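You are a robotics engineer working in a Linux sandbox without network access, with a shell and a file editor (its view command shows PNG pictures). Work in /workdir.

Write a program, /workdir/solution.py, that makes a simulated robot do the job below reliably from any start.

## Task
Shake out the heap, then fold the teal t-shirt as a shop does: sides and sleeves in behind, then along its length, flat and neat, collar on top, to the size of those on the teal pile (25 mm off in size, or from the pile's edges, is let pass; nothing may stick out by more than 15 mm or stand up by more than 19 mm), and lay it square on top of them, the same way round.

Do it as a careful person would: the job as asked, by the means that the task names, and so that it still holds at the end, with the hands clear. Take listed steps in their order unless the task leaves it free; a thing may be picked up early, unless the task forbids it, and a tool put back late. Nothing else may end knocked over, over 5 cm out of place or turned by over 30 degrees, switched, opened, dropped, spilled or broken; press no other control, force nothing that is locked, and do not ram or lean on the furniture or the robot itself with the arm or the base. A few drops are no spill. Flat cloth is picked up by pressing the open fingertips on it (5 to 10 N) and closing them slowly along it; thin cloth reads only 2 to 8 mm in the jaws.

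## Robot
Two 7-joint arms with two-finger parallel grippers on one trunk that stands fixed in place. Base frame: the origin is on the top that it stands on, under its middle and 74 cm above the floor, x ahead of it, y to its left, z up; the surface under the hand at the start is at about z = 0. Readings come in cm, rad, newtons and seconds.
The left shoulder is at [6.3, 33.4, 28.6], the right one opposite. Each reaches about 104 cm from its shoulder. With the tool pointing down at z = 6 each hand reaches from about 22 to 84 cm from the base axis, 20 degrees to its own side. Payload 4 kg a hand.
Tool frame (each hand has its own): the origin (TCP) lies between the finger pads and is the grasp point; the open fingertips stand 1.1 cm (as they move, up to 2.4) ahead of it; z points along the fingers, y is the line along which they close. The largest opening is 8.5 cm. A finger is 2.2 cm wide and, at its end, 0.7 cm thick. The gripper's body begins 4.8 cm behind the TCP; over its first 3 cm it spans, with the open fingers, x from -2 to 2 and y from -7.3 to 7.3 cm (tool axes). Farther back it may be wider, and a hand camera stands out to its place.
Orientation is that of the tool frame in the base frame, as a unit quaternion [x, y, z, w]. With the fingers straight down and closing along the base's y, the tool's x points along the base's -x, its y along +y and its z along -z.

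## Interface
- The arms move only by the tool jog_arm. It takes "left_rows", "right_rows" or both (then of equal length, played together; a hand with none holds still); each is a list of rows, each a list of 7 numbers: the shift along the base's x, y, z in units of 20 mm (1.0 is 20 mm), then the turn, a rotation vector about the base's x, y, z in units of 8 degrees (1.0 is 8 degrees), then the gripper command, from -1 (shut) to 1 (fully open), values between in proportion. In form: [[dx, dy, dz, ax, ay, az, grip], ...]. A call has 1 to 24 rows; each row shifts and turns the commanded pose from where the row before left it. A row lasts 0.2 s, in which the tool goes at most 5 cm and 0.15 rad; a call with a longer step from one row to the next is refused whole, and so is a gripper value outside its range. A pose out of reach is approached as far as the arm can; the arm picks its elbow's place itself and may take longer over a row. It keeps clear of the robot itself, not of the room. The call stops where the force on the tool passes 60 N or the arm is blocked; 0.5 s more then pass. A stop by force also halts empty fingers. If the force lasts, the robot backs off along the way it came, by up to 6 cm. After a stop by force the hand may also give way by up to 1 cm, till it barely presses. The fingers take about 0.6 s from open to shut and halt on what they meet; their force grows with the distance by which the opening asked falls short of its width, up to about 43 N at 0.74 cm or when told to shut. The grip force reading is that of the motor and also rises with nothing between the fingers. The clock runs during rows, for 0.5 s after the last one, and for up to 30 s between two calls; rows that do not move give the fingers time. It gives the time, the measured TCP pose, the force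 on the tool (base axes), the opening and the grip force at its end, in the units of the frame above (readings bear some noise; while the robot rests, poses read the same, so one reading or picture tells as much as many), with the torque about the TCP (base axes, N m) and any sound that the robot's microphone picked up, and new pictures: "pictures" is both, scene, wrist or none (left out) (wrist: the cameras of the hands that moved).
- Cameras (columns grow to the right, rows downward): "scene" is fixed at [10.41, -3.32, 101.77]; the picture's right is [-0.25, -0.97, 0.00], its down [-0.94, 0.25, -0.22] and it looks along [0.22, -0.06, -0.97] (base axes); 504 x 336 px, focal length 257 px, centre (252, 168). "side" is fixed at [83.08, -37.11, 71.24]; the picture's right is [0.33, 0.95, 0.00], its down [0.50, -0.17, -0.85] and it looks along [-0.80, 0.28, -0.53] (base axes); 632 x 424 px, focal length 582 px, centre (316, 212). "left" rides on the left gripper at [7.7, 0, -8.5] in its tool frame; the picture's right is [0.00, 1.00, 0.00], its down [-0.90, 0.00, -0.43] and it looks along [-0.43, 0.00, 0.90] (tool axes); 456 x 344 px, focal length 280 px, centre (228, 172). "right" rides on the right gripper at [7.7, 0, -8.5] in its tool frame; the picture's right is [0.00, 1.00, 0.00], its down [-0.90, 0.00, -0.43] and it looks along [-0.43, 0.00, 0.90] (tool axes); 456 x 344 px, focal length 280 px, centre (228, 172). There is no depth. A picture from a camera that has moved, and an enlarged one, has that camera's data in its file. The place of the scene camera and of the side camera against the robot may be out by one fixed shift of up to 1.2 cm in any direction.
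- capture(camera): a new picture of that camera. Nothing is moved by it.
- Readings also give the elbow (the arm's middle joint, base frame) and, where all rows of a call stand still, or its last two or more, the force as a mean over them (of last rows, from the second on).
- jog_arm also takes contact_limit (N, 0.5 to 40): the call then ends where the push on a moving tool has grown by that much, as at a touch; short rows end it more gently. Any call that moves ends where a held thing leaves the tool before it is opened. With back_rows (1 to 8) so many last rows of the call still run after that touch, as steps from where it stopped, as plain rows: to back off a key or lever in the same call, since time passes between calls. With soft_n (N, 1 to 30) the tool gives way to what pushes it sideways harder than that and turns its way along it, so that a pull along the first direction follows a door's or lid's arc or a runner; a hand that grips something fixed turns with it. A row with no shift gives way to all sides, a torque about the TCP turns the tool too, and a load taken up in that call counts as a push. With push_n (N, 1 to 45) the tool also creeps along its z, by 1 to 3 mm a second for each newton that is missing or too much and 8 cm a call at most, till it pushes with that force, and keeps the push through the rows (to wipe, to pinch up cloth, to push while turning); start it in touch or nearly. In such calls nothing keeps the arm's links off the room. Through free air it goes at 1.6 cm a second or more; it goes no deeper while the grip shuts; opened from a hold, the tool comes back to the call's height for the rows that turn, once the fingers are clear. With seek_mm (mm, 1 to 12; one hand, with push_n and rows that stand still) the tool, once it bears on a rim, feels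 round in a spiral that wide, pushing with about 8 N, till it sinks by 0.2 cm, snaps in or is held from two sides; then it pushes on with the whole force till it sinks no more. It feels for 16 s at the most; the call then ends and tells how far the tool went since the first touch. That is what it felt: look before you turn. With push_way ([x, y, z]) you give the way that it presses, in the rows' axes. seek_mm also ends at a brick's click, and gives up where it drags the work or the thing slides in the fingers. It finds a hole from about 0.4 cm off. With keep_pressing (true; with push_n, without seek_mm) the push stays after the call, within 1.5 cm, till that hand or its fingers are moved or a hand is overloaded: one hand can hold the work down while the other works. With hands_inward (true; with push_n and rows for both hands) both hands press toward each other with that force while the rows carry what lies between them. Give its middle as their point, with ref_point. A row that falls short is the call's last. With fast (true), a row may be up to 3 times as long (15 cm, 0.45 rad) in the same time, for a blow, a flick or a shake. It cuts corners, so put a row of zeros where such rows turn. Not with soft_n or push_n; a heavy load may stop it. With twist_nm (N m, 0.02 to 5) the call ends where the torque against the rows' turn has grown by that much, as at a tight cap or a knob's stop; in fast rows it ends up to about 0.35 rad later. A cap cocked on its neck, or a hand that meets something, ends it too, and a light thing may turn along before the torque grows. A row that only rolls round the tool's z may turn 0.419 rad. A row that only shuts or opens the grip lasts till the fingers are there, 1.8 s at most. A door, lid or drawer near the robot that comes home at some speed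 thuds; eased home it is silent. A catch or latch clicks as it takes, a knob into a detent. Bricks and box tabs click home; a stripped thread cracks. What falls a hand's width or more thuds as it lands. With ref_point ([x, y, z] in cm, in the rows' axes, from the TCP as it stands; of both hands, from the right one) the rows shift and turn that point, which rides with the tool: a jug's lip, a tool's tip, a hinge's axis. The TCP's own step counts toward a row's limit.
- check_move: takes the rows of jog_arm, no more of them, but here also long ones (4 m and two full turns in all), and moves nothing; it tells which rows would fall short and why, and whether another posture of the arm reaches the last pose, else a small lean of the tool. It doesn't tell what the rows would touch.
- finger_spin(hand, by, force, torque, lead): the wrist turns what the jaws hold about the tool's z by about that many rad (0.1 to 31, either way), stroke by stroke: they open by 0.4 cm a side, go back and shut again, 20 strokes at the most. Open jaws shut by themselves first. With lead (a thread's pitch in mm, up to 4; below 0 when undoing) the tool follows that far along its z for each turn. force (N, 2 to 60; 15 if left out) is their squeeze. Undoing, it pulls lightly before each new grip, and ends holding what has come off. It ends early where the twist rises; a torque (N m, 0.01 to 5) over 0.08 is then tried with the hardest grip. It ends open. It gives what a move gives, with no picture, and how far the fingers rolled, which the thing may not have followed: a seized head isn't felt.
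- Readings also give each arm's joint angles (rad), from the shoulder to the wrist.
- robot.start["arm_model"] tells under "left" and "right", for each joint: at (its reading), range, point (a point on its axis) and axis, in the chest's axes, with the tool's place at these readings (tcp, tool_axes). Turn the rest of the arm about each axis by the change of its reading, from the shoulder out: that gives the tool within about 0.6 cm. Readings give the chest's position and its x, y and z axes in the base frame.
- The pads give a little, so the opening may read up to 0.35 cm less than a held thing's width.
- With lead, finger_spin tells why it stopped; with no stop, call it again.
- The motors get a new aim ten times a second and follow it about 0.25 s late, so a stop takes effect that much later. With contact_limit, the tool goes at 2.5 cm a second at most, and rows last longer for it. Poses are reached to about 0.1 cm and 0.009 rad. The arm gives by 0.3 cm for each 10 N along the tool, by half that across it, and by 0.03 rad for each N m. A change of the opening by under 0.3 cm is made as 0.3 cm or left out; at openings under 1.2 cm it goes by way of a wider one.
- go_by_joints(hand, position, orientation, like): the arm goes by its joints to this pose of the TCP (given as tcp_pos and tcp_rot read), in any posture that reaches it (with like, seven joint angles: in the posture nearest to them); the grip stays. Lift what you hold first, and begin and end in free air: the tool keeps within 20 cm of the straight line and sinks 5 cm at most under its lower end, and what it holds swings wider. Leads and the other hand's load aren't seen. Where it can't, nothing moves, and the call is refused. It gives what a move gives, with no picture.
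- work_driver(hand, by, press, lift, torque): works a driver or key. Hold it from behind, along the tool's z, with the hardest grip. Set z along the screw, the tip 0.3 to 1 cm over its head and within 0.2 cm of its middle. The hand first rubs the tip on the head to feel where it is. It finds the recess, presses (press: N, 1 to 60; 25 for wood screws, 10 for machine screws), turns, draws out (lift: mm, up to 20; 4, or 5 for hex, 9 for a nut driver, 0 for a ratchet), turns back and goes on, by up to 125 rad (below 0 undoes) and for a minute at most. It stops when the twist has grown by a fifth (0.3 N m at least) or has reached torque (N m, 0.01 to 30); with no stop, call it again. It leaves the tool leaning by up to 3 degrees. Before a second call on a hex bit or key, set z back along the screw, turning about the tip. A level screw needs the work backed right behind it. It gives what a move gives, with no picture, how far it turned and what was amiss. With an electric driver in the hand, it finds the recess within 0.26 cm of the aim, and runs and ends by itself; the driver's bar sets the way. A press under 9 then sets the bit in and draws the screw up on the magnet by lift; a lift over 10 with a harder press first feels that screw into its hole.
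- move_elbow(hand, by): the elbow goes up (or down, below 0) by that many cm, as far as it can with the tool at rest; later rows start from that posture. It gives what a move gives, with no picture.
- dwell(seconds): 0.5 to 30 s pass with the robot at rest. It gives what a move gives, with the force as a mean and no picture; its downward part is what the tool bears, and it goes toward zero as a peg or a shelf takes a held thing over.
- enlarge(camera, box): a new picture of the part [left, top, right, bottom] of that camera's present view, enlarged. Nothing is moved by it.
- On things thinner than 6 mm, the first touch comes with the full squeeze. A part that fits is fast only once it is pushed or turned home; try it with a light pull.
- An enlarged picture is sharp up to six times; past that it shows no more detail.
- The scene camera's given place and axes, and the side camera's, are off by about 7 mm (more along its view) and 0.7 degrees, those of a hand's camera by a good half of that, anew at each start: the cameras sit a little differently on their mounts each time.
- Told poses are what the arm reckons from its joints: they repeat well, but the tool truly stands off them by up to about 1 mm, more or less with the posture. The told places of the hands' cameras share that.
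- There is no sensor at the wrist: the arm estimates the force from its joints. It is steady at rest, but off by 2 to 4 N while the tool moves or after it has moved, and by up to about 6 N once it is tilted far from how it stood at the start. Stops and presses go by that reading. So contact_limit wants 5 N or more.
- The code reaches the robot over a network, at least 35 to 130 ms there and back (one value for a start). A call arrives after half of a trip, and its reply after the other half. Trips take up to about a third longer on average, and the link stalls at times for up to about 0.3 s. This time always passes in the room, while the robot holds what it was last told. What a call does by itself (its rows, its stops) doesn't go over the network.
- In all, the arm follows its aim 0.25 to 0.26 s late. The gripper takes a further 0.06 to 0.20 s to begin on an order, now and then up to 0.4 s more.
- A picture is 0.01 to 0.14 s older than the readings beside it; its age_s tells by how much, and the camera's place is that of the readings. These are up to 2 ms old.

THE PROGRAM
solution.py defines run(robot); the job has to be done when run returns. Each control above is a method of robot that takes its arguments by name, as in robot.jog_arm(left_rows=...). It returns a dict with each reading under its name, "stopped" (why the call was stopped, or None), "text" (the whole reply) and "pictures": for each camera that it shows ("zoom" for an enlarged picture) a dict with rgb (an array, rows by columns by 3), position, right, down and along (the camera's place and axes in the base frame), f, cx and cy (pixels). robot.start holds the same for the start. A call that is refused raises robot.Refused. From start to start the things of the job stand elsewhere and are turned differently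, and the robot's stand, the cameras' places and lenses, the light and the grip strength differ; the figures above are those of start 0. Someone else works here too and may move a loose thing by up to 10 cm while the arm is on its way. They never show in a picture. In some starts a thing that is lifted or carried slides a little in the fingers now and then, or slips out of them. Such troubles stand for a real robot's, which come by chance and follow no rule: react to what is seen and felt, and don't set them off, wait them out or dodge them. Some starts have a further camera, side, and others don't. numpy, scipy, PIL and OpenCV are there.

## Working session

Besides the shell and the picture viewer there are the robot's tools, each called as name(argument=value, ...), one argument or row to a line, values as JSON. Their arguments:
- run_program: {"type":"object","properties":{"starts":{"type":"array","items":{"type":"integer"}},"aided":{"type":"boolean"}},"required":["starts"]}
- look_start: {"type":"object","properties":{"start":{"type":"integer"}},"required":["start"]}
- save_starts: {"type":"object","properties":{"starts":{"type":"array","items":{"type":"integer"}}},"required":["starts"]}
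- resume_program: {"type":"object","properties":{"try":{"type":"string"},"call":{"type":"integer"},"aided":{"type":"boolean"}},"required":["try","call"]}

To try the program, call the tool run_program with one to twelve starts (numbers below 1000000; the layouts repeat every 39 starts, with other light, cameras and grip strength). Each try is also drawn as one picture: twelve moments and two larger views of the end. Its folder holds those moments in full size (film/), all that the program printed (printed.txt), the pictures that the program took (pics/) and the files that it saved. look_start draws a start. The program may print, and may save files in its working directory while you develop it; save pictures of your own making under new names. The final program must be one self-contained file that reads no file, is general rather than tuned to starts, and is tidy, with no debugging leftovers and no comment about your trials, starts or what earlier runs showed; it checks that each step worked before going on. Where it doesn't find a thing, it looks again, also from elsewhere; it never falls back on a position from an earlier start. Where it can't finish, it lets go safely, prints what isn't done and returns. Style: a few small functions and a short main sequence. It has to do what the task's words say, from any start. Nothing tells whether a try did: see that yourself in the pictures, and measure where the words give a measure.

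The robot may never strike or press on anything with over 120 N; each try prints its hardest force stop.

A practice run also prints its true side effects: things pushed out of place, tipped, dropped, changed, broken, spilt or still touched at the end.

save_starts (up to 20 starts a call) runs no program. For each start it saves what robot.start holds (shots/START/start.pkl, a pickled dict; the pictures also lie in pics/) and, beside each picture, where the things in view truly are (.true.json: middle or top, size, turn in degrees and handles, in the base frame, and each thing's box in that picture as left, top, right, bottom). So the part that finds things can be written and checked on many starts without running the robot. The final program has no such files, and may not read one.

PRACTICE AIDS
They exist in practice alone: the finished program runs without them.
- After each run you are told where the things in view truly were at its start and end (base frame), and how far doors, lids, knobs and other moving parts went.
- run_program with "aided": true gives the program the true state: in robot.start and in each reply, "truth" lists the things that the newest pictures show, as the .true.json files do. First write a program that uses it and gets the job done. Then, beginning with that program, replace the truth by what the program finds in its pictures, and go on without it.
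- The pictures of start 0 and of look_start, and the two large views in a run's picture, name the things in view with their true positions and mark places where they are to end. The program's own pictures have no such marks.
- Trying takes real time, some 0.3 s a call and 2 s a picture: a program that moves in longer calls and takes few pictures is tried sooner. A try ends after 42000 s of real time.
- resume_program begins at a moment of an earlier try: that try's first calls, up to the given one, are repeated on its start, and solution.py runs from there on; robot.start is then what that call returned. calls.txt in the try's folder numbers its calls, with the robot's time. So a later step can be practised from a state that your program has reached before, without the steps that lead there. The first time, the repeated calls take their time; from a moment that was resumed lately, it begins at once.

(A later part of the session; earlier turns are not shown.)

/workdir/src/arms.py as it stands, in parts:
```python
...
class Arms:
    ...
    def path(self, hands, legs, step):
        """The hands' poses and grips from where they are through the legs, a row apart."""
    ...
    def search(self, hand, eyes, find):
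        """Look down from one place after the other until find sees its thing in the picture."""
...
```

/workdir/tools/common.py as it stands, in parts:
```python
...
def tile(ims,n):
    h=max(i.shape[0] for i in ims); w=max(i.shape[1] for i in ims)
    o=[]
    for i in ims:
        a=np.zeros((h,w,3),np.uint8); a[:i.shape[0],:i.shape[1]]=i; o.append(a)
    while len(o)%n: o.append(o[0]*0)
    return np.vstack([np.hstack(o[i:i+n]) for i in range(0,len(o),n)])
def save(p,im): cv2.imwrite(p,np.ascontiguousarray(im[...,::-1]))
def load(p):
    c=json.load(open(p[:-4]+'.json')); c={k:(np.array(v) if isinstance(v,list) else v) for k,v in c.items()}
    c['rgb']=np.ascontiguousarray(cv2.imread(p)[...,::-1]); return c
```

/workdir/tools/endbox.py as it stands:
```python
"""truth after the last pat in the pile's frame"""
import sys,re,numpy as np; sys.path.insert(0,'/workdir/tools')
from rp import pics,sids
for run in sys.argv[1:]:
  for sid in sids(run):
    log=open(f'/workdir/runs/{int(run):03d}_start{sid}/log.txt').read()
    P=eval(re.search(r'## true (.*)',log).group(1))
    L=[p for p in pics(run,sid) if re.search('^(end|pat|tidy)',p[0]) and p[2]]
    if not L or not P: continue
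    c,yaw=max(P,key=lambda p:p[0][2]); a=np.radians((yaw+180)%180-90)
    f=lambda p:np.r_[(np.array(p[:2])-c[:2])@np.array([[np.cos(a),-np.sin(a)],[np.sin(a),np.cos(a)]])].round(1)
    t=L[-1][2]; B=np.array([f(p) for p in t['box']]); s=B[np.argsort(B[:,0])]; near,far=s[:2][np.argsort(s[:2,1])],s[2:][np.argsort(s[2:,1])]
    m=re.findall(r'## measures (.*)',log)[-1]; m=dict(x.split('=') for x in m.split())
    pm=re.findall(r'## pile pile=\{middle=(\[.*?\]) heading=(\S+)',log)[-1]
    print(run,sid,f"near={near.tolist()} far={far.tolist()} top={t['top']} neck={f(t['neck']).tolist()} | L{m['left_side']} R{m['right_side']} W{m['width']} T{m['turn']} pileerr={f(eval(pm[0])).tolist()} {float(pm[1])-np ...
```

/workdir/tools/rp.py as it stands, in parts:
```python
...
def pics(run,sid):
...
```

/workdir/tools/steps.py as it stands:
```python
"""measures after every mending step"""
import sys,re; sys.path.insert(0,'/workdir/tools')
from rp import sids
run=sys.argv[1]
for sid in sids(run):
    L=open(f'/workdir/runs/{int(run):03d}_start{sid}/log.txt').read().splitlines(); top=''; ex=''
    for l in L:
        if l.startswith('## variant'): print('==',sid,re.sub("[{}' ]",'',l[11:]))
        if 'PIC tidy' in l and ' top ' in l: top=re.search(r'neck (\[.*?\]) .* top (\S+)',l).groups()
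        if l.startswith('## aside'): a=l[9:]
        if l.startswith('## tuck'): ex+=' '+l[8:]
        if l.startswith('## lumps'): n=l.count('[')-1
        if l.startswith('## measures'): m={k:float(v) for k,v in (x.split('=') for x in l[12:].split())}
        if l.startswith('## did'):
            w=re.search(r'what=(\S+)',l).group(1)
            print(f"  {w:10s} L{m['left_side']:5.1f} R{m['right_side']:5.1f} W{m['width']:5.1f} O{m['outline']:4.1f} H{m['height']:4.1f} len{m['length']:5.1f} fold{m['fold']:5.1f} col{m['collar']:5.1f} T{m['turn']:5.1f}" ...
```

View /workdir/view/a.png

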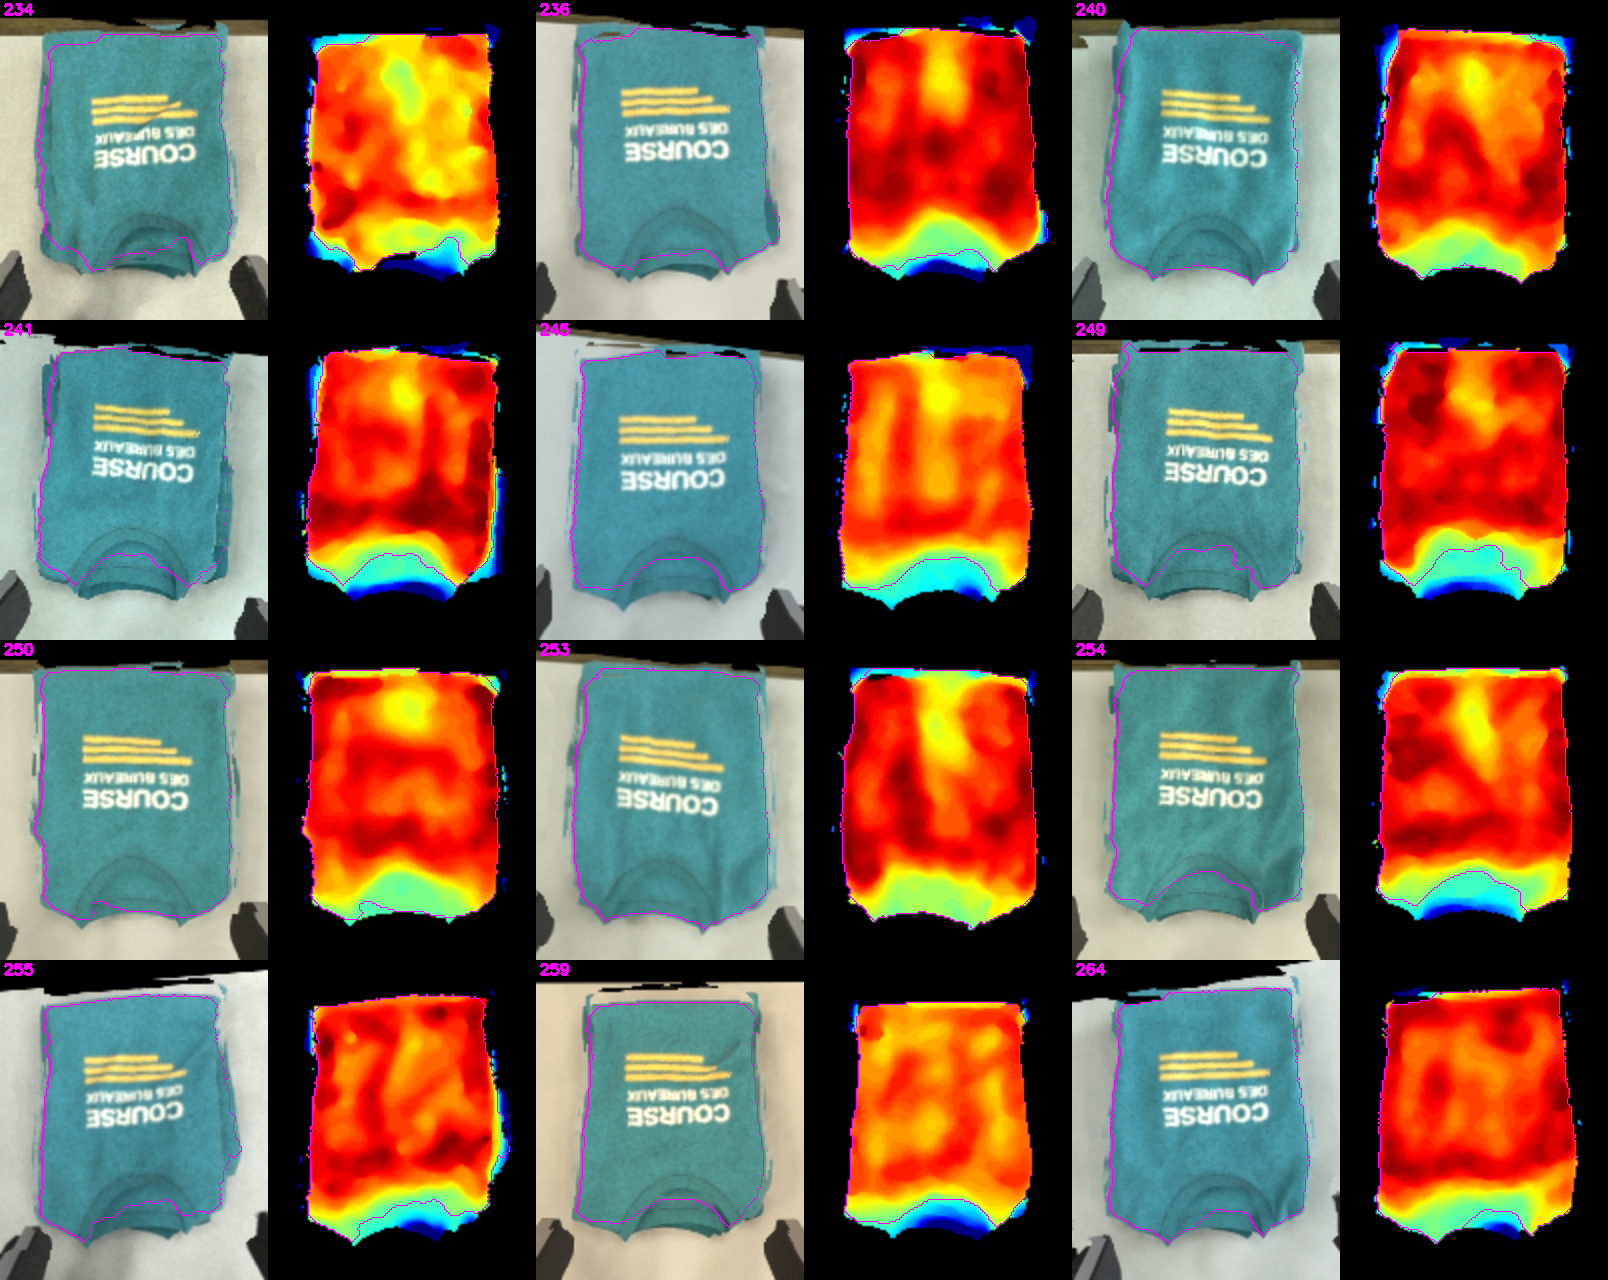

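```bash
cd /workdir; python tools/steps.py 024; python tools/endbox.py 024
```

```text
== 234 taper:2.0,gain:1.4,deep:1.5,camera:0,slip:None,layout:0
  lay        L -0.1 R  3.0 W  1.8 O 0.9 H 2.4 len  1.0 fold  1.4 col -0.2 T  4.0 8.8 [22.7, 23.3, 4.1] 
  square_up  L  0.6 R  2.5 W  1.2 O 0.8 H 1.4 len  0.1 fold  0.1 col -0.6 T  5.5 8.1 [22.5, 23.3, 4.1] left=-0.64 right=1.65 shift=1.6
  pat_lumps  L  0.6 R  1.9 W  1.8 O 1.2 H 0.8 len  0.7 fold  0.8 col -0.5 T  3.6 7.4 [22.3, 23.2, 4.1] 14
  square_up  L  0.6 R  2.5 W  1.5 O 0.9 H 1.0 len  1.3 fold  1.4 col -0.5 T  5.1 7.6 [22.1, 23.2, 4.1] left=-0.32 right=1.2 shift=1.06
  tuck_in    L  0.2 R -0.6 W -1.5 O 0.9 H 2.3 len  0.4 fold  0.5 col -0.5 T  4.7 8.3 [22.1, 23.2, 4.1]  side=1.0 at=[-6.9] most=0.55 side=-1.0 at=[-11.1, -8.4, -5.7, -1.8, 0.9, 3.6] most=2.45
  pat_lumps  L  0.2 R  0.7 W  0.3 O 0.6 H 1.5 len  0.9 fold  1.1 col -0.5 T  4.6 7.5 [21.6, 23.3, 4.1] 14
  pat_lumps  L  0.2 R  0.7 W  0.3 O 0.7 H 1.3 len  0.3 fold  0.5 col -0.5 T  4.0 7.5 [21.6, 23.3, 4.1] 1
== 236 taper:2.0,gain:1.4,deep:2.5,camera:0,slip:None,layout:2
  lay        L  1.1 R -0.3 W  0.4 O 0.9 H 1.9 len  0.2 fold  1.0 col  0.2 T -2.1 7.7 [30.7, 40.9, 4.1] 
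  square_up  L  1.6 R -0.1 W  0.4 O 1.7 H 1.9 len  0.3 fold  1.0 col  0.1 T -4.0 7.8 [30.7, 40.5, 4.1] left=0.78 right=-0.74 shift=-1.06
  pat_lumps  L  1.4 R -0.1 W  0.7 O 1.3 H 0.9 len  0.4 fold  1.0 col  0.1 T -3.5 7.1 [30.7, 40.5, 4.1] 14
  tuck_in    L -1.1 R  2.4 W  0.7 O 1.1 H 1.4 len -0.0 fold  1.3 col  0.7 T  1.7 7.5 [31.5, 37.7, 4.1]  side=1.0 at=[-13.5, -9.3, -6.6, -3.9, -1.2, 2.7, 6.0] most=1.35
  pat_lumps  L -0.5 R  2.0 W  1.0 O 0.7 H 1.1 len -0.2 fold  1.0 col  0.7 T  1.7 7.0 [31.5, 37.7, 4.1] 11
  tuck_in    L -0.5 R  2.4 W  1.0 O 1.2 H 2.5 len  0.1 fold  1.3 col  0.7 T  1.4 8.3 [31.5, 37.9, 4.1]  side=-1.0 at=[-11.4, -8.7, -5.4, -2.7, 0.0] most=2.05
  pat_lumps  L -0.5 R  2.4 W  1.0 O 0.8 H 1.6 len  0.1 fold  1.3 col  0.7 T  1.5 7.1 [31.5, 38.0, 4.1] 8
  pat_lumps  L -0.5 R  2.4 W  1.0 O 0.8 H 1.1 len -0.2 fold  1.0 col  0.7 T  1.2 7.1 [31.5, 38.0, 4.1] 1
== 240 taper:2.0,gain:1.4,deep:0.7,camera:0,slip:None,layout:6
  lay        L  0.8 R -0.8 W -0.9 O 1.0 H 2.9 len  1.0 fold  1.5 col -0.1 T -6.5 8.4 [36.1, 40.3, 4.1] 
  square_up  L  0.6 R -0.2 W -0.0 O 0.9 H 2.3 len  0.8 fold  1.2 col -0.2 T -6.2 8.1 [36.3, 39.8, 4.1] left=0.25 right=-1.22 shift=-1.03
  pat_lumps  L  1.8 R -0.6 W  0.9 O 1.2 H 1.2 len  0.6 fold  0.9 col -0.3 T -6.5 7.3 [36.2, 39.8, 4.1] 14
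  tuck_in    L  0.2 R -0.6 W -0.9 O 0.8 H 1.8 len  0.7 fold  0.9 col -0.4 T -6.4 7.3 [36.2, 39.8, 4.1]  side=1.0 at=[-10.5, -6.6, -2.1] most=1.75
  pat_lumps  L  0.6 R -0.6 W -0.3 O 0.6 H 1.2 len  0.7 fold  0.9 col -0.4 T -6.6 7.3 [35.9, 39.8, 4.1] 14
  pat_lumps  L  0.8 R -0.6 W -0.3 O 1.0 H 1.1 len  0.7 fold  0.9 col -0.4 T -6.3 7.3 [35.9, 39.8, 4.1] 4
== 241 taper:2.0,gain:1.4,deep:2.5,camera:-90,slip:None,layout:7
  lay        L -0.6 R  1.6 W  0.4 O 1.1 H 2.4 len -0.3 fold  1.2 col  0.9 T -3.5 8.5 [29.5, 29.7, 4.1] 
  square_up  L -0.0 R  1.9 W  1.6 O 1.4 H 1.8 len -0.7 fold  0.9 col  0.9 T -3.6 8.1 [29.6, 30.1, 4.1] left=-1.12 right=0.16 shift=0.9
  pat_lumps  L -0.3 R  2.5 W  1.6 O 1.5 H 1.1 len -0.2 fold  1.2 col  0.8 T -3.4 7.3 [29.5, 29.8, 4.1] 14
  square_up  L -0.0 R  2.5 W  2.2 O 1.5 H 1.2 len -0.5 fold  0.9 col  0.8 T -3.5 7.4 [29.5, 30.2, 4.1] left=-0.67 right=0.76 shift=1.0
  tuck_in    L -0.0 R -0.2 W -1.1 O 0.9 H 2.1 len -0.2 fold  1.2 col  0.8 T -3.1 8.4 [29.5, 30.2, 4.1]  side=-1.0 at=[-7.8, -5.1, -2.4, 0.3, 3.0, 5.7] most=2.48
  pat_lumps  L -0.0 R  0.1 W -0.5 O 0.9 H 1.0 len -0.1 fold  1.2 col  0.7 T -4.6 7.2 [29.4, 30.1, 4.1] 14
  pat_lumps  L -0.0 R  0.1 W -0.8 O 0.9 H 1.0 len -0.1 fold  1.2 col  0.7 T -4.5 7.2 [29.4, 30.1, 4.1] 3
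== 245 taper:3.4,gain:1.4,deep:0.7,camera:0,slip:(1,right),layout:11
  lay        L  0.4 R -0.1 W -0.3 O 0.8 H 1.4 len  0.1 fold  0.1 col -0.6 T -0.1 7.6 [34.5, 20.3, 4.1] 
  pat_lumps  L  0.7 R -0.1 W  0.0 O 0.6 H 0.9 len  0.2 fold  0.1 col -0.7 T  0.2 7.3 [34.5, 20.3, 4.1] 14
  tuck_in    L  0.1 R -0.1 W -0.6 O 0.9 H 0.9 len  0.5 fold  0.4 col -0.7 T  0.2 7.3 [34.5, 20.3, 4.1]  side=1.0 at=[-8.4, -5.7] most=0.7
  pat_lumps  L  0.7 R -0.1 W  0.0 O 0.8 H 1.7 len  1.2 fold  1.0 col -0.8 T  1.1 7.1 [34.4, 20.2, 4.1] 12
  pat_lumps  L  0.7 R  0.2 W  0.0 O 0.8 H 1.1 len  1.2 fold  1.0 col -0.8 T  0.9 7.1 [34.4, 20.2, 4.1] 2
== 249 taper:3.4,gain:1.4,deep:2.5,camera:0,slip:(2,right),layout:15
  lay        L  0.4 R  1.1 W  1.2 O 1.3 H 1.8 len  0.6 fold  1.4 col  0.2 T -5.3 8.1 [31.6, 35.6, 4.1] 
  pat_lumps  L  1.0 R  1.4 W  1.5 O 1.5 H 1.2 len  0.1 fold  0.5 col -0.2 T -5.0 7.4 [31.6, 35.6, 4.1] 14
  tuck_in    L -0.2 R -0.4 W -1.2 O 1.1 H 2.1 len  0.5 fold  1.1 col -0.1 T -5.4 8.4 [31.6, 35.6, 4.1]  side=1.0 at=[-12.6, -9.9, -7.2, -3.9, -1.2] most=1.0 side=-1.0 at=[-2.4, 1.5] most=1.4
  pat_lumps  L  0.1 R -0.1 W -0.6 O 0.5 H 1.2 len -0.3 fold  0.1 col -0.2 T -6.3 7.4 [31.6, 35.5, 4.1] 14
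  pat_lumps  L  0.1 R -0.1 W -0.6 O 0.5 H 1.0 len  0.0 fold  0.5 col -0.2 T -5.8 7.0 [31.5, 35.5, 4.1] 10
== 250 taper:2.0,gain:1.4,deep:1.5,camera:0,slip:None,layout:16
  lay        L  1.8 R  0.1 W  1.2 O 0.9 H 1.6 len  1.7 fold  1.4 col -0.9 T -2.4 7.7 [35.1, 30.6, 4.1] 
  pat_lumps  L  2.0 R  0.3 W  1.8 O 1.1 H 1.3 len  1.6 fold  1.1 col -1.1 T -3.7 7.7 [35.0, 30.5, 4.1] 14
  tuck_in    L  0.2 R  0.3 W -0.3 O 0.8 H 2.2 len  1.1 fold  0.8 col -0.9 T -3.3 8.4 [35.1, 29.9, 4.1]  side=1.0 at=[-10.8, -8.1, -5.4, -2.7, 0.0, 3.9] most=2.05 side=-1.0 at=[-9.0, -6.0] most=0.35
  pat_lumps  L  1.1 R  0.7 W  0.9 O 1.1 H 1.3 len  1.2 fold  0.8 col -1.0 T -4.2 7.8 [35.1, 29.9, 4.1] 14
  tuck_in    L  0.2 R  1.6 W  1.2 O 1.3 H 1.2 len  1.4 fold  1.1 col -0.9 T -4.3 7.8 [35.1, 29.7, 4.1]  side=1.0 at=[-4.8] most=1.15
  pat_lumps  L  0.8 R  0.7 W  0.9 O 1.1 H 1.2 len  1.4 fold  1.1 col -1.0 T -3.9 7.7 [35.1, 29.7, 4.1] 5
== 253 taper:3.4,gain:1.4,deep:2.5,camera:0,slip:None,layout:19
  lay        L  1.2 R  2.2 W  2.9 O 0.8 H 1.5 len  1.4 fold  1.3 col -0.7 T -2.6 7.5 [24.5, 41.6, 4.1] 
  pat_lumps  L  0.9 R  2.8 W  2.9 O 0.7 H 2.5 len  1.3 fold  0.7 col -1.2 T -5.7 7.3 [24.5, 41.6, 4.1] 14
  tuck_in    L -0.6 R -0.5 W -2.2 O 0.8 H 2.6 len  1.5 fold  1.0 col -1.1 T -5.7 8.8 [24.3, 41.7, 4.1]  side=1.0 at=[-13.5, -9.9, -5.4, -2.7] most=0.94 side=-1.0 at=[-13.5, -10.5, -7.5, -4.8, -2.1, 0.6] most=2.84
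  pat_lumps  L  0.3 R  0.1 W  0.2 O 0.7 H 1.9 len  1.4 fold  1.0 col -1.0 T -6.3 7.1 [24.3, 41.7, 4.1] 14
  pat_lumps  L  0.3 R  0.7 W  0.8 O 0.8 H 1.8 len  1.8 fold  1.3 col -1.1 T -6.1 7.1 [24.3, 41.7, 4.1] 11
  pat_lumps  L  0.3 R  0.7 W  0.8 O 0.8 H 2.0 len  1.5 fold  1.0 col -1.1 T -6.0 7.1 [24.3, 41.7, 4.1] 1
== 254 taper:3.4,gain:1.4,deep:1.5,camera:0,slip:(2,left),layout:20
  lay        L -0.2 R  0.8 W  0.3 O 0.9 H 2.1 len  0.5 fold  0.6 col -0.5 T -5.3 8.0 [30.7, 25.0, 4.1] 
  square_up  L -0.2 R  1.1 W  0.3 O 0.8 H 1.8 len  0.8 fold  0.9 col -0.5 T -5.5 7.9 [31.0, 25.7, 4.1] left=-0.74 right=0.7 shift=1.01
  pat_lumps  L  0.1 R  1.4 W  0.9 O 0.6 H 1.3 len  0.2 fold  0.3 col -0.5 T -5.2 7.7 [30.8, 25.5, 4.1] 14
  tuck_in    L -0.2 R -0.7 W -1.2 O 0.8 H 2.6 len -0.1 fold  0.0 col -0.5 T -4.7 8.5 [30.8, 25.6, 4.1]  side=-1.0 at=[-12.6, -9.9, -6.9, -4.2, -1.5, 1.2] most=1.4
  pat_lumps  L  0.1 R  0.8 W  0.0 O 0.5 H 1.2 len  0.8 fold  0.9 col -0.5 T -5.1 7.2 [30.8, 25.6, 4.1] 14
  pat_lumps  L  0.1 R  0.5 W  0.3 O 0.5 H 0.9 len  0.7 fold  0.9 col -0.4 T -5.3 7.1 [30.8, 25.6, 4.1] 8
== 255 taper:3.4,gain:1.4,deep:1.5,camera:-90,slip:None,layout:21
  lay        L -0.6 R  3.5 W  2.3 O 1.7 H 1.5 len -0.2 fold  0.1 col -0.4 T  4.2 8.0 [22.8, 19.6, 4.1] 
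  square_up  L  1.6 R  3.1 W  2.9 O 1.7 H 1.4 len -0.1 fold -0.2 col -0.7 T  3.7 8.1 [22.9, 20.8, 4.1] left=-0.88 right=1.95 shift=1.98
  pat_lumps  L  0.3 R  2.9 W  2.3 O 1.4 H 1.5 len -0.2 fold -0.2 col -0.6 T  2.5 7.5 [22.9, 20.7, 4.1] 14
  tuck_in    L  0.3 R  0.1 W  0.2 O 0.8 H 1.3 len -0.3 fold  0.1 col -0.2 T  0.2 7.7 [23.4, 22.2, 4.1]  side=1.0 at=[-13.2, -10.5] most=1.55 side=-1.0 at=[-6.0, -3.3, 0.0, 2.7, 5.4] most=2.85
  pat_lumps  L  1.2 R  0.5 W  0.8 O 0.9 H 1.2 len -0.3 fold  0.1 col -0.2 T  0.6 7.3 [23.3, 22.1, 4.1] 14
  tuck_in    L -0.2 R  1.9 W  0.8 O 1.5 H 1.9 len -0.2 fold  0.4 col -0.0 T  2.9 7.9 [23.4, 21.1, 4.1]  side=1.0 at=[-12.6, -9.0] most=1.55
  pat_lumps  L  0.1 R  1.9 W  1.4 O 1.5 H 3.2 len -0.2 fold  0.4 col  0.0 T  2.8 7.1 [23.4, 21.1, 4.1] 10
  pat_lumps  L  0.1 R  2.2 W  2.0 O 1.7 H 1.2 len -0.0 fold  0.4 col -0.2 T  3.0 7.1 [23.4, 21.1, 4.1] 1
== 259 taper:2.0,gain:1.4,deep:1.5,camera:-90,slip:None,layout:25
  lay        L -0.8 R -0.4 W -1.5 O 0.8 H 1.5 len -1.0 fold -0.6 col -0.2 T -0.0 7.8 [27.9, 34.9, 4.1] 
  pat_lumps  L -0.5 R  0.2 W -0.6 O 1.0 H 0.9 len -0.9 fold -0.6 col -0.3 T -0.8 7.4 [27.7, 34.8, 4.1] 14
  pat_lumps  L -0.5 R  0.2 W -0.9 O 0.8 H 0.9 len -0.9 fold -0.6 col -0.3 T -0.2 7.4 [27.7, 34.8, 4.1] 3
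  pat_lumps  L -0.5 R  0.2 W -0.9 O 0.8 H 1.0 len -0.9 fold -0.6 col -0.3 T -0.2 7.4 [27.7, 34.8, 4.1] 1
== 264 taper:3.4,gain:1.4,deep:1.5,camera:0,slip:None,layout:30
  lay        L  1.5 R  0.7 W  1.6 O 1.2 H 2.4 len -0.1 fold  0.3 col -0.2 T  0.1 8.3 [32.4, 32.5, 4.1] 
  square_up  L  1.5 R  2.2 W  3.1 O 1.8 H 1.6 len -0.0 fold  0.3 col -0.2 T -0.5 7.7 [32.5, 32.2, 4.1] left=1.31 right=-0.16 shift=-1.03
  pat_lumps  L  1.8 R  1.0 W  2.5 O 0.6 H 0.9 len -0.0 fold  0.3 col -0.3 T -1.2 7.2 [32.5, 32.1, 4.1] 14
  tuck_in    L  0.6 R -0.5 W -0.5 O 0.8 H 2.2 len -0.1 fold  0.3 col -0.2 T -0.2 8.3 [32.5, 31.8, 4.1]  side=1.0 at=[-12.0, -8.4, -5.7, -3.0, -0.3, 2.4] most=2.12 side=-1.0 at=[-12.9, -9.0, -6.3, -3.6] most=1.02
  pat_lumps  L  1.2 R  1.3 W  1.6 O 0.6 H 0.8 len  0.3 fold  0.6 col -0.2 T -0.3 7.1 [32.5, 31.8, 4.1] 14
  tuck_in    L  0.3 R  1.3 W  1.0 O 1.0 H 1.1 len  0.4 fold  0.9 col -0.1 T  1.4 7.1 [32.5, 31.1, 4.1]  side=1.0 at=[-12.6] most=1.22 side=-1.0 at=[-9.6] most=1.32
  pat_lumps  L  0.0 R  1.3 W  1.0 O 0.7 H 0.9 len  0.4 fold  0.9 col -0.1 T  1.6 7.1 [32.5, 31.1, 4.1] 3
024 234 near=[[-14.5, -13.2], [-14.9, 12.1]] far=[[18.8, -12.8], [17.9, 13.5]] top=7.5 neck=[-15.3, -1.1] | L0.25 R0.65 W0.3 T4.04 pileerr=[0.4, 0.4] -0.0
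024 236 near=[[-12.9, -14.2], [-14.5, 13.0]] far=[[19.9, -12.5], [19.2, 13.3]] top=7.1 neck=[-15.0, -0.9] | L-0.45 R2.35 W1.0 T1.16 pileerr=[0.0, 0.4] -0.2
024 240 near=[[-16.7, -11.5], [-14.5, 13.7]] far=[[17.3, -13.6], [18.8, 12.1]] top=7.3 neck=[-16.3, 0.6] | L0.85 R-0.55 W-0.3 T-6.28 pileerr=[-0.3, -0.3] -1.0
024 241 near=[[-13.9, -11.3], [-12.6, 14.0]] far=[[18.1, -14.2], [19.4, 11.2]] top=7.2 neck=[-14.9, 1.4] | L-0.02 R0.08 W-0.84 T-4.48 pileerr=[0.2, -0.5] -0.6
024 245 near=[[-14.3, -12.9], [-16.1, 14.6]] far=[[19.2, -12.3], [18.0, 13.6]] top=7.1 neck=[-16.4, -0.3] | L0.7 R0.2 W0.0 T0.95 pileerr=[0.2, 0.3] 0.6
024 249 near=[[-15.2, -11.7], [-13.1, 13.3]] far=[[19.2, -13.4], [19.6, 11.8]] top=7.0 neck=[-15.7, 1.3] | L0.1 R-0.1 W-0.6 T-5.79 pileerr=[0.3, -0.0] -1.0
024 250 near=[[-15.4, -13.8], [-15.7, 13.9]] far=[[17.8, -14.3], [19.1, 13.5]] top=7.7 neck=[-17.1, 0.5] | L0.85 R0.65 W0.9 T-3.91 pileerr=[0.1, 0.3] -1.0
024 253 near=[[-14.5, -14.6], [-15.3, 13.8]] far=[[18.5, -12.4], [19.3, 13.0]] top=7.1 neck=[-17.0, 2.2] | L0.34 R0.74 W0.79 T-5.97 pileerr=[0.3, 0.6] 0.6
024 254 near=[[-14.9, -13.8], [-13.1, 14.6]] far=[[19.3, -13.5], [19.2, 12.0]] top=7.1 neck=[-15.7, 0.7] | L0.1 R0.5 W0.3 T-5.27 pileerr=[0.9, -0.0] -1.0
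024 255 near=[[-13.1, -13.2], [-15.0, 14.1]] far=[[18.7, -13.1], [17.4, 13.1]] top=7.1 neck=[-15.6, 0.0] | L0.05 R2.25 W2.0 T2.97 pileerr=[0.6, -0.4] -0.1
024 259 near=[[-14.5, -11.8], [-14.7, 15.0]] far=[[17.5, -12.0], [17.2, 12.5]] top=7.4 neck=[-15.3, -0.1] | L-0.5 R0.2 W-0.9 T-0.2 pileerr=[0.2, 0.5] 0.0
024 264 near=[[-13.3, -14.8], [-14.0, 15.0]] far=[[19.6, -13.2], [17.9, 12.7]] top=7.1 neck=[-15.8, -1.3] | L0.02 R1.32 W1.04 T1.61 pileerr=[0.4, 0.1] -0.5
```

```bash
cd /workdir; cat tools/rp.py; ls runs/024_start250; ls runs/024_start250/film; ls runs/024_start250/pics | tail -30; grep -n "lumps" runs/024_start250/log.txt | grep "##" 
```

```text
import sys,glob,os,re,json; sys.path.insert(0,os.path.dirname(__file__))
from common import *
def pics(run,sid):
    d=f'/workdir/runs/{int(run):03d}_start{sid}'
    files=sorted(f for f in glob.glob(d+'/pics/*.png') if not os.path.basename(f).startswith('000'))
    files.sort(key=lambda f:int(os.path.basename(f).split('_')[0]))
    lines=[l for l in open(d+'/log.txt') if ' PIC ' in l]
    out=[]
    if len(files)<len(lines)-3: files=[]
    for f,l in zip(files or [None]*len(lines),lines):
        m=re.match(r'(\d+) PIC (\S+) ?(.*)',l.strip()); t=None
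        if m.group(3):
            mm=re.match(r'(\[\[.*?\]\]) neck (\[.*?\]) open (\S+) top (\S+) box (\[\[.*\]\])',m.group(3))
            if mm: t=dict(own_corners=json.loads(mm.group(1)),neck=json.loads(mm.group(2)),open=float(mm.group(3)),top=float(mm.group(4)),box=json.loads(mm.group(5)))
        out.append((m.group(2),f,t))
    return out
def sids(run): return sorted(int(f.split('start')[-1]) for f in glob.glob(f'/workdir/runs/{int(run):03d}_start*'))
if __name__=='__main__':
    # rp.py out ncol scale mode run sids(,|all) tagregex
    out,n,sc,mode,run,ss,pat=sys.argv[1],int(sys.argv[2]),float(sys.argv[3]),sys.argv[4],sys.argv[5],sys.argv[6],sys.argv[7]
    ims=[]
    for sid in (sids(run) if ss=='all' else ss.split(',')):
        for tag,f,t in pics(run,sid):
            if not re.search(pat,tag): continue
            c=load(f); pts=(t['own_corners']+[t['neck']]) if t else []
            if mode=='ortho':
                res=0.25/sc; im=ortho(c,0,85,-75,35,res); uv=[((35-p[1])/res,(85-p[0])/res) for p in pts]; im=grid(im,85,35,res)
            else:
                k=sc*456/c['rgb'].shape[1]
                im=np.ascontiguousarray(cv2.resize(c['rgb'],None,fx=k,fy=k,interpolation=cv2.INTER_AREA if k<1 else cv2.INTER_CUBIC)); uv=[project(c,p)*k for p in pts]
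            for i,p in enumerate(uv):
                if np.abs(p).max()<3000: cv2.circle(im,(int(p[0]),int(p[1])),2,[(255,0,0),(255,128,0),(255,0,255),(80,80,255),(255,255,255)][i],-1)
            cv2.putText(im,f"{sid} {tag} top={t['top'] if t else ''}",(3,14),0,0.45,(255,255,0),1)
            ims.append(im)
    save(out,tile(ims,n))
calls.txt
film
film.png
log.txt
pics
printed.txt
solution.py
00_0s.png
01_28s.png
02_58s.png
03_86s.png
04_117s.png
05_147s.png
06_187s.png
07_234s.png
08_292s.png
09_337s.png
10_425s.png
11_512s.png
161_left.json
161_left.png
173_scene.json
173_scene.png
175_scene.json
175_scene.png
181_left.json
181_left.png
183_left.json
183_left.png
195_left.json
195_left.png
197_left.json
197_left.png
208_left.json
208_left.png
210_left.json
210_left.png
222_left.json
222_left.png
224_left.json
224_left.png
230_left.json
230_left.png
232_left.json
232_left.png
239_left.json
239_left.png
242_left.json
242_left.png
188:## lumps lumps=[[-5.1, -13.1, 7.7], [-1.5, -12.8, 7.6], [-0.3, 9.1, 7.6], [-8.7, -13.1, 7.3], [-7.8, 5.8, 7.3], [-4.5, 7.0, 7.3], [-3.6, 14.2, 7.3], [2.7, 7.0, 7.3], [3.6, -12.8, 7.3], [-0.3, 13.0, 7.2], [13.5, -12.2, 7.2], [-8.1, 9.4, 7.1], [-7.5, -9.8, 7.1], [-3.6, 10.6, 7.1]]
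202:## did what=pat_lumps faults=[]
220:## lumps lumps=[[-6.0, -11.9, 8.2], [-2.4, -12.8, 8.2], [-3.6, 13.0, 7.4], [5.4, 12.7, 7.3], [0.0, 13.0, 7.2], [1.2, -12.8, 7.2], [9.0, 12.4, 7.1], [15.0, -13.1, 7.1], [12.6, 12.4, 7.0], [-10.2, -12.8, 6.9], [11.1, -12.8, 6.8], [-8.7, -9.5, 6.7], [-7.8, 12.1, 6.7], [4.8, -13.4, 6.7]]
234:## did what=pat_lumps faults=[]
245:## lumps lumps=[[13.5, -13.1, 7.2], [-1.8, -13.7, 7.1], [16.8, -11.9, 7.1], [-3.9, 12.4, 6.9], [-0.3, 13.0, 6.9]]
256:## did what=pat_lumps faults=[]
257:## lumps lumps=[]
```

```bash
cd /workdir; cat > tools/big.py <<'E'
"""big.py RUN sid,...: last survey pictures + film's last view"""
import sys,os; sys.path.insert(0,os.path.dirname(__file__))
from rp import *
run=sys.argv[1]; ims=[]
for sid in sys.argv[2].split(','):
    d=f'/workdir/runs/{int(run):03d}_start{sid}'
    files=sorted(glob.glob(d+'/pics/*_left.png'),key=lambda f:int(os.path.basename(f).split('_')[0]))
    for f in files[-2:]:
        im=load(f)['rgb'][0:300,80:380]; ims.append(cv2.resize(im,None,fx=2.6,fy=2.6,interpolation=cv2.INTER_CUBIC))
save('/workdir/view/a.png',tile(ims,2))
E
python tools/big.py 024 250; python -c "
from PIL import Image
print(Image.open('/workdir/runs/024_start250/film.png').size, Image.open('/workdir/runs/024_start250/film/11_512s.png').size)"
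```

```text
(1280, 1000) (640, 400)
```

View /workdir/view/a.png

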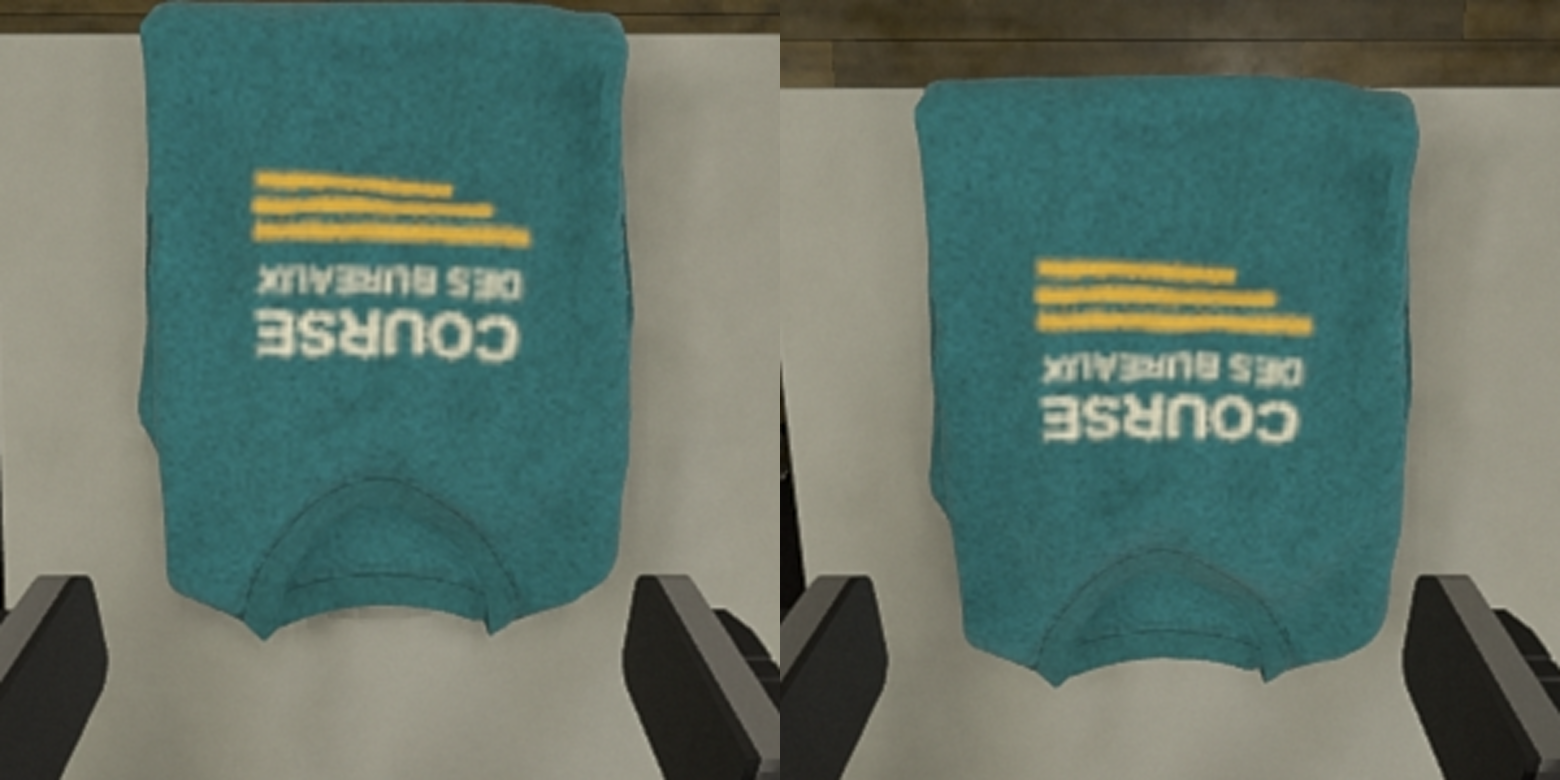

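View /workdir/runs/024_start250/film.png

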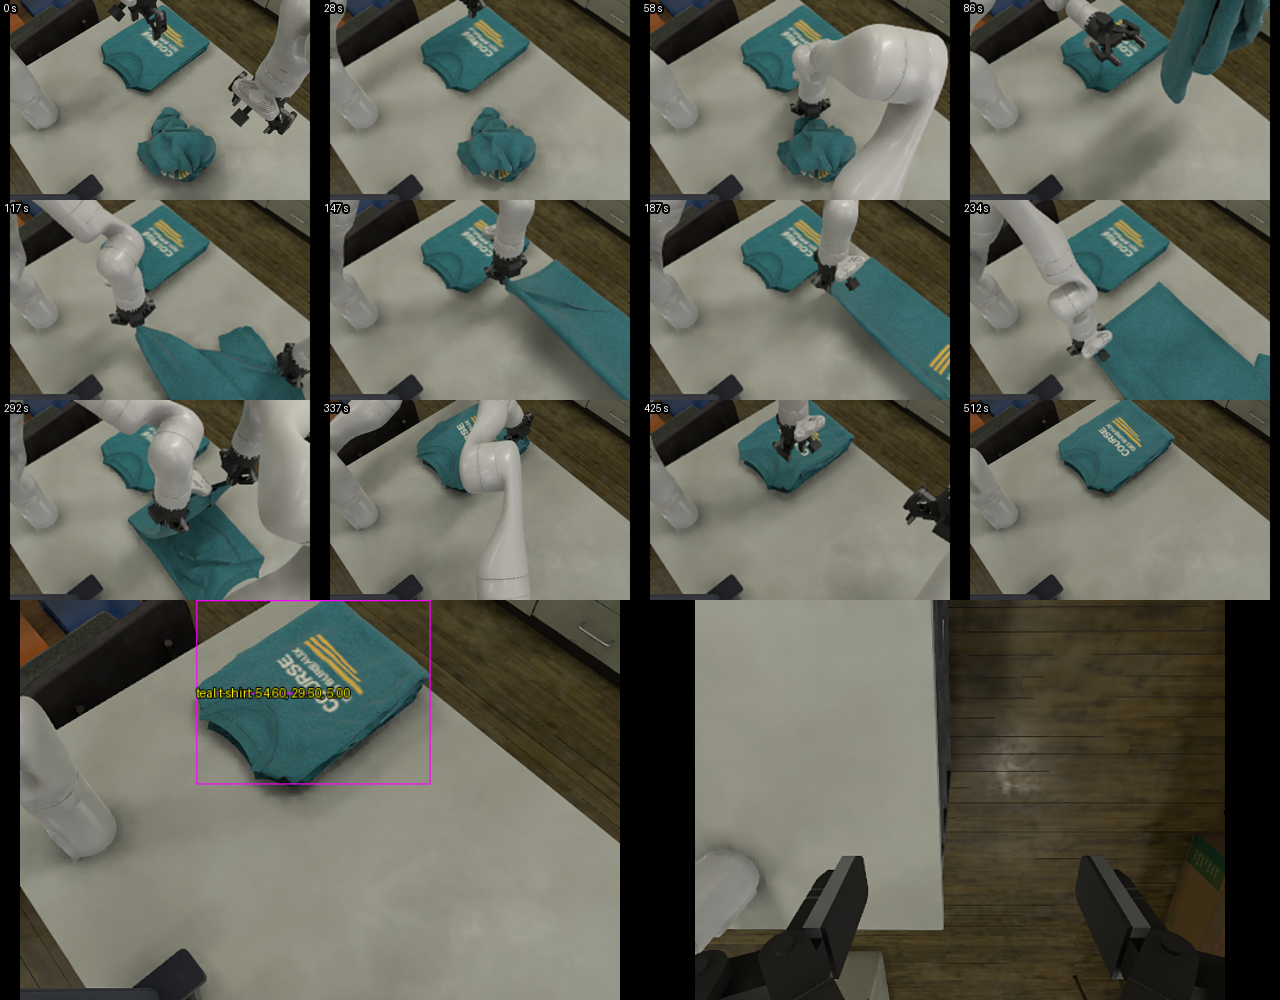

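```bash
cd /workdir; cat > tools/seq.py <<'E'
"""seq.py RUN sid,...: second picture of each survey after the lay"""
import sys,os,re; sys.path.insert(0,os.path.dirname(__file__))
from rp import *
run=sys.argv[1]; rows=[]
for sid in sys.argv[2].split(','):
    log=open(f'/workdir/runs/{int(run):03d}_start{sid}/log.txt').read()
    W=re.findall(r'## did what=(\S+)',log)
    E=[p for p in pics(run,sid) if re.search('^tidy',p[0])][1::2]; ims=[]
    for w,p in zip(W,E):
        im=load(p[1])['rgb'][10:290,110:350].astype(float); im=np.uint8(np.clip(im*150/np.median(im[100:200,80:160,1]),0,255)); im=np.ascontiguousarray(im)
        cv2.putText(im,f"{sid} {w} {p[2]['top'] if p[2] else ''}",(3,12),0,0.45,(255,0,255),1); ims.append(im)
    rows+= (ims+[ims[0]*0]*8)[:8]
save('/workdir/view/a.png',tile(rows,8))
E
python tools/seq.py 024 234,236,255,241
```

```text
(no output)
```

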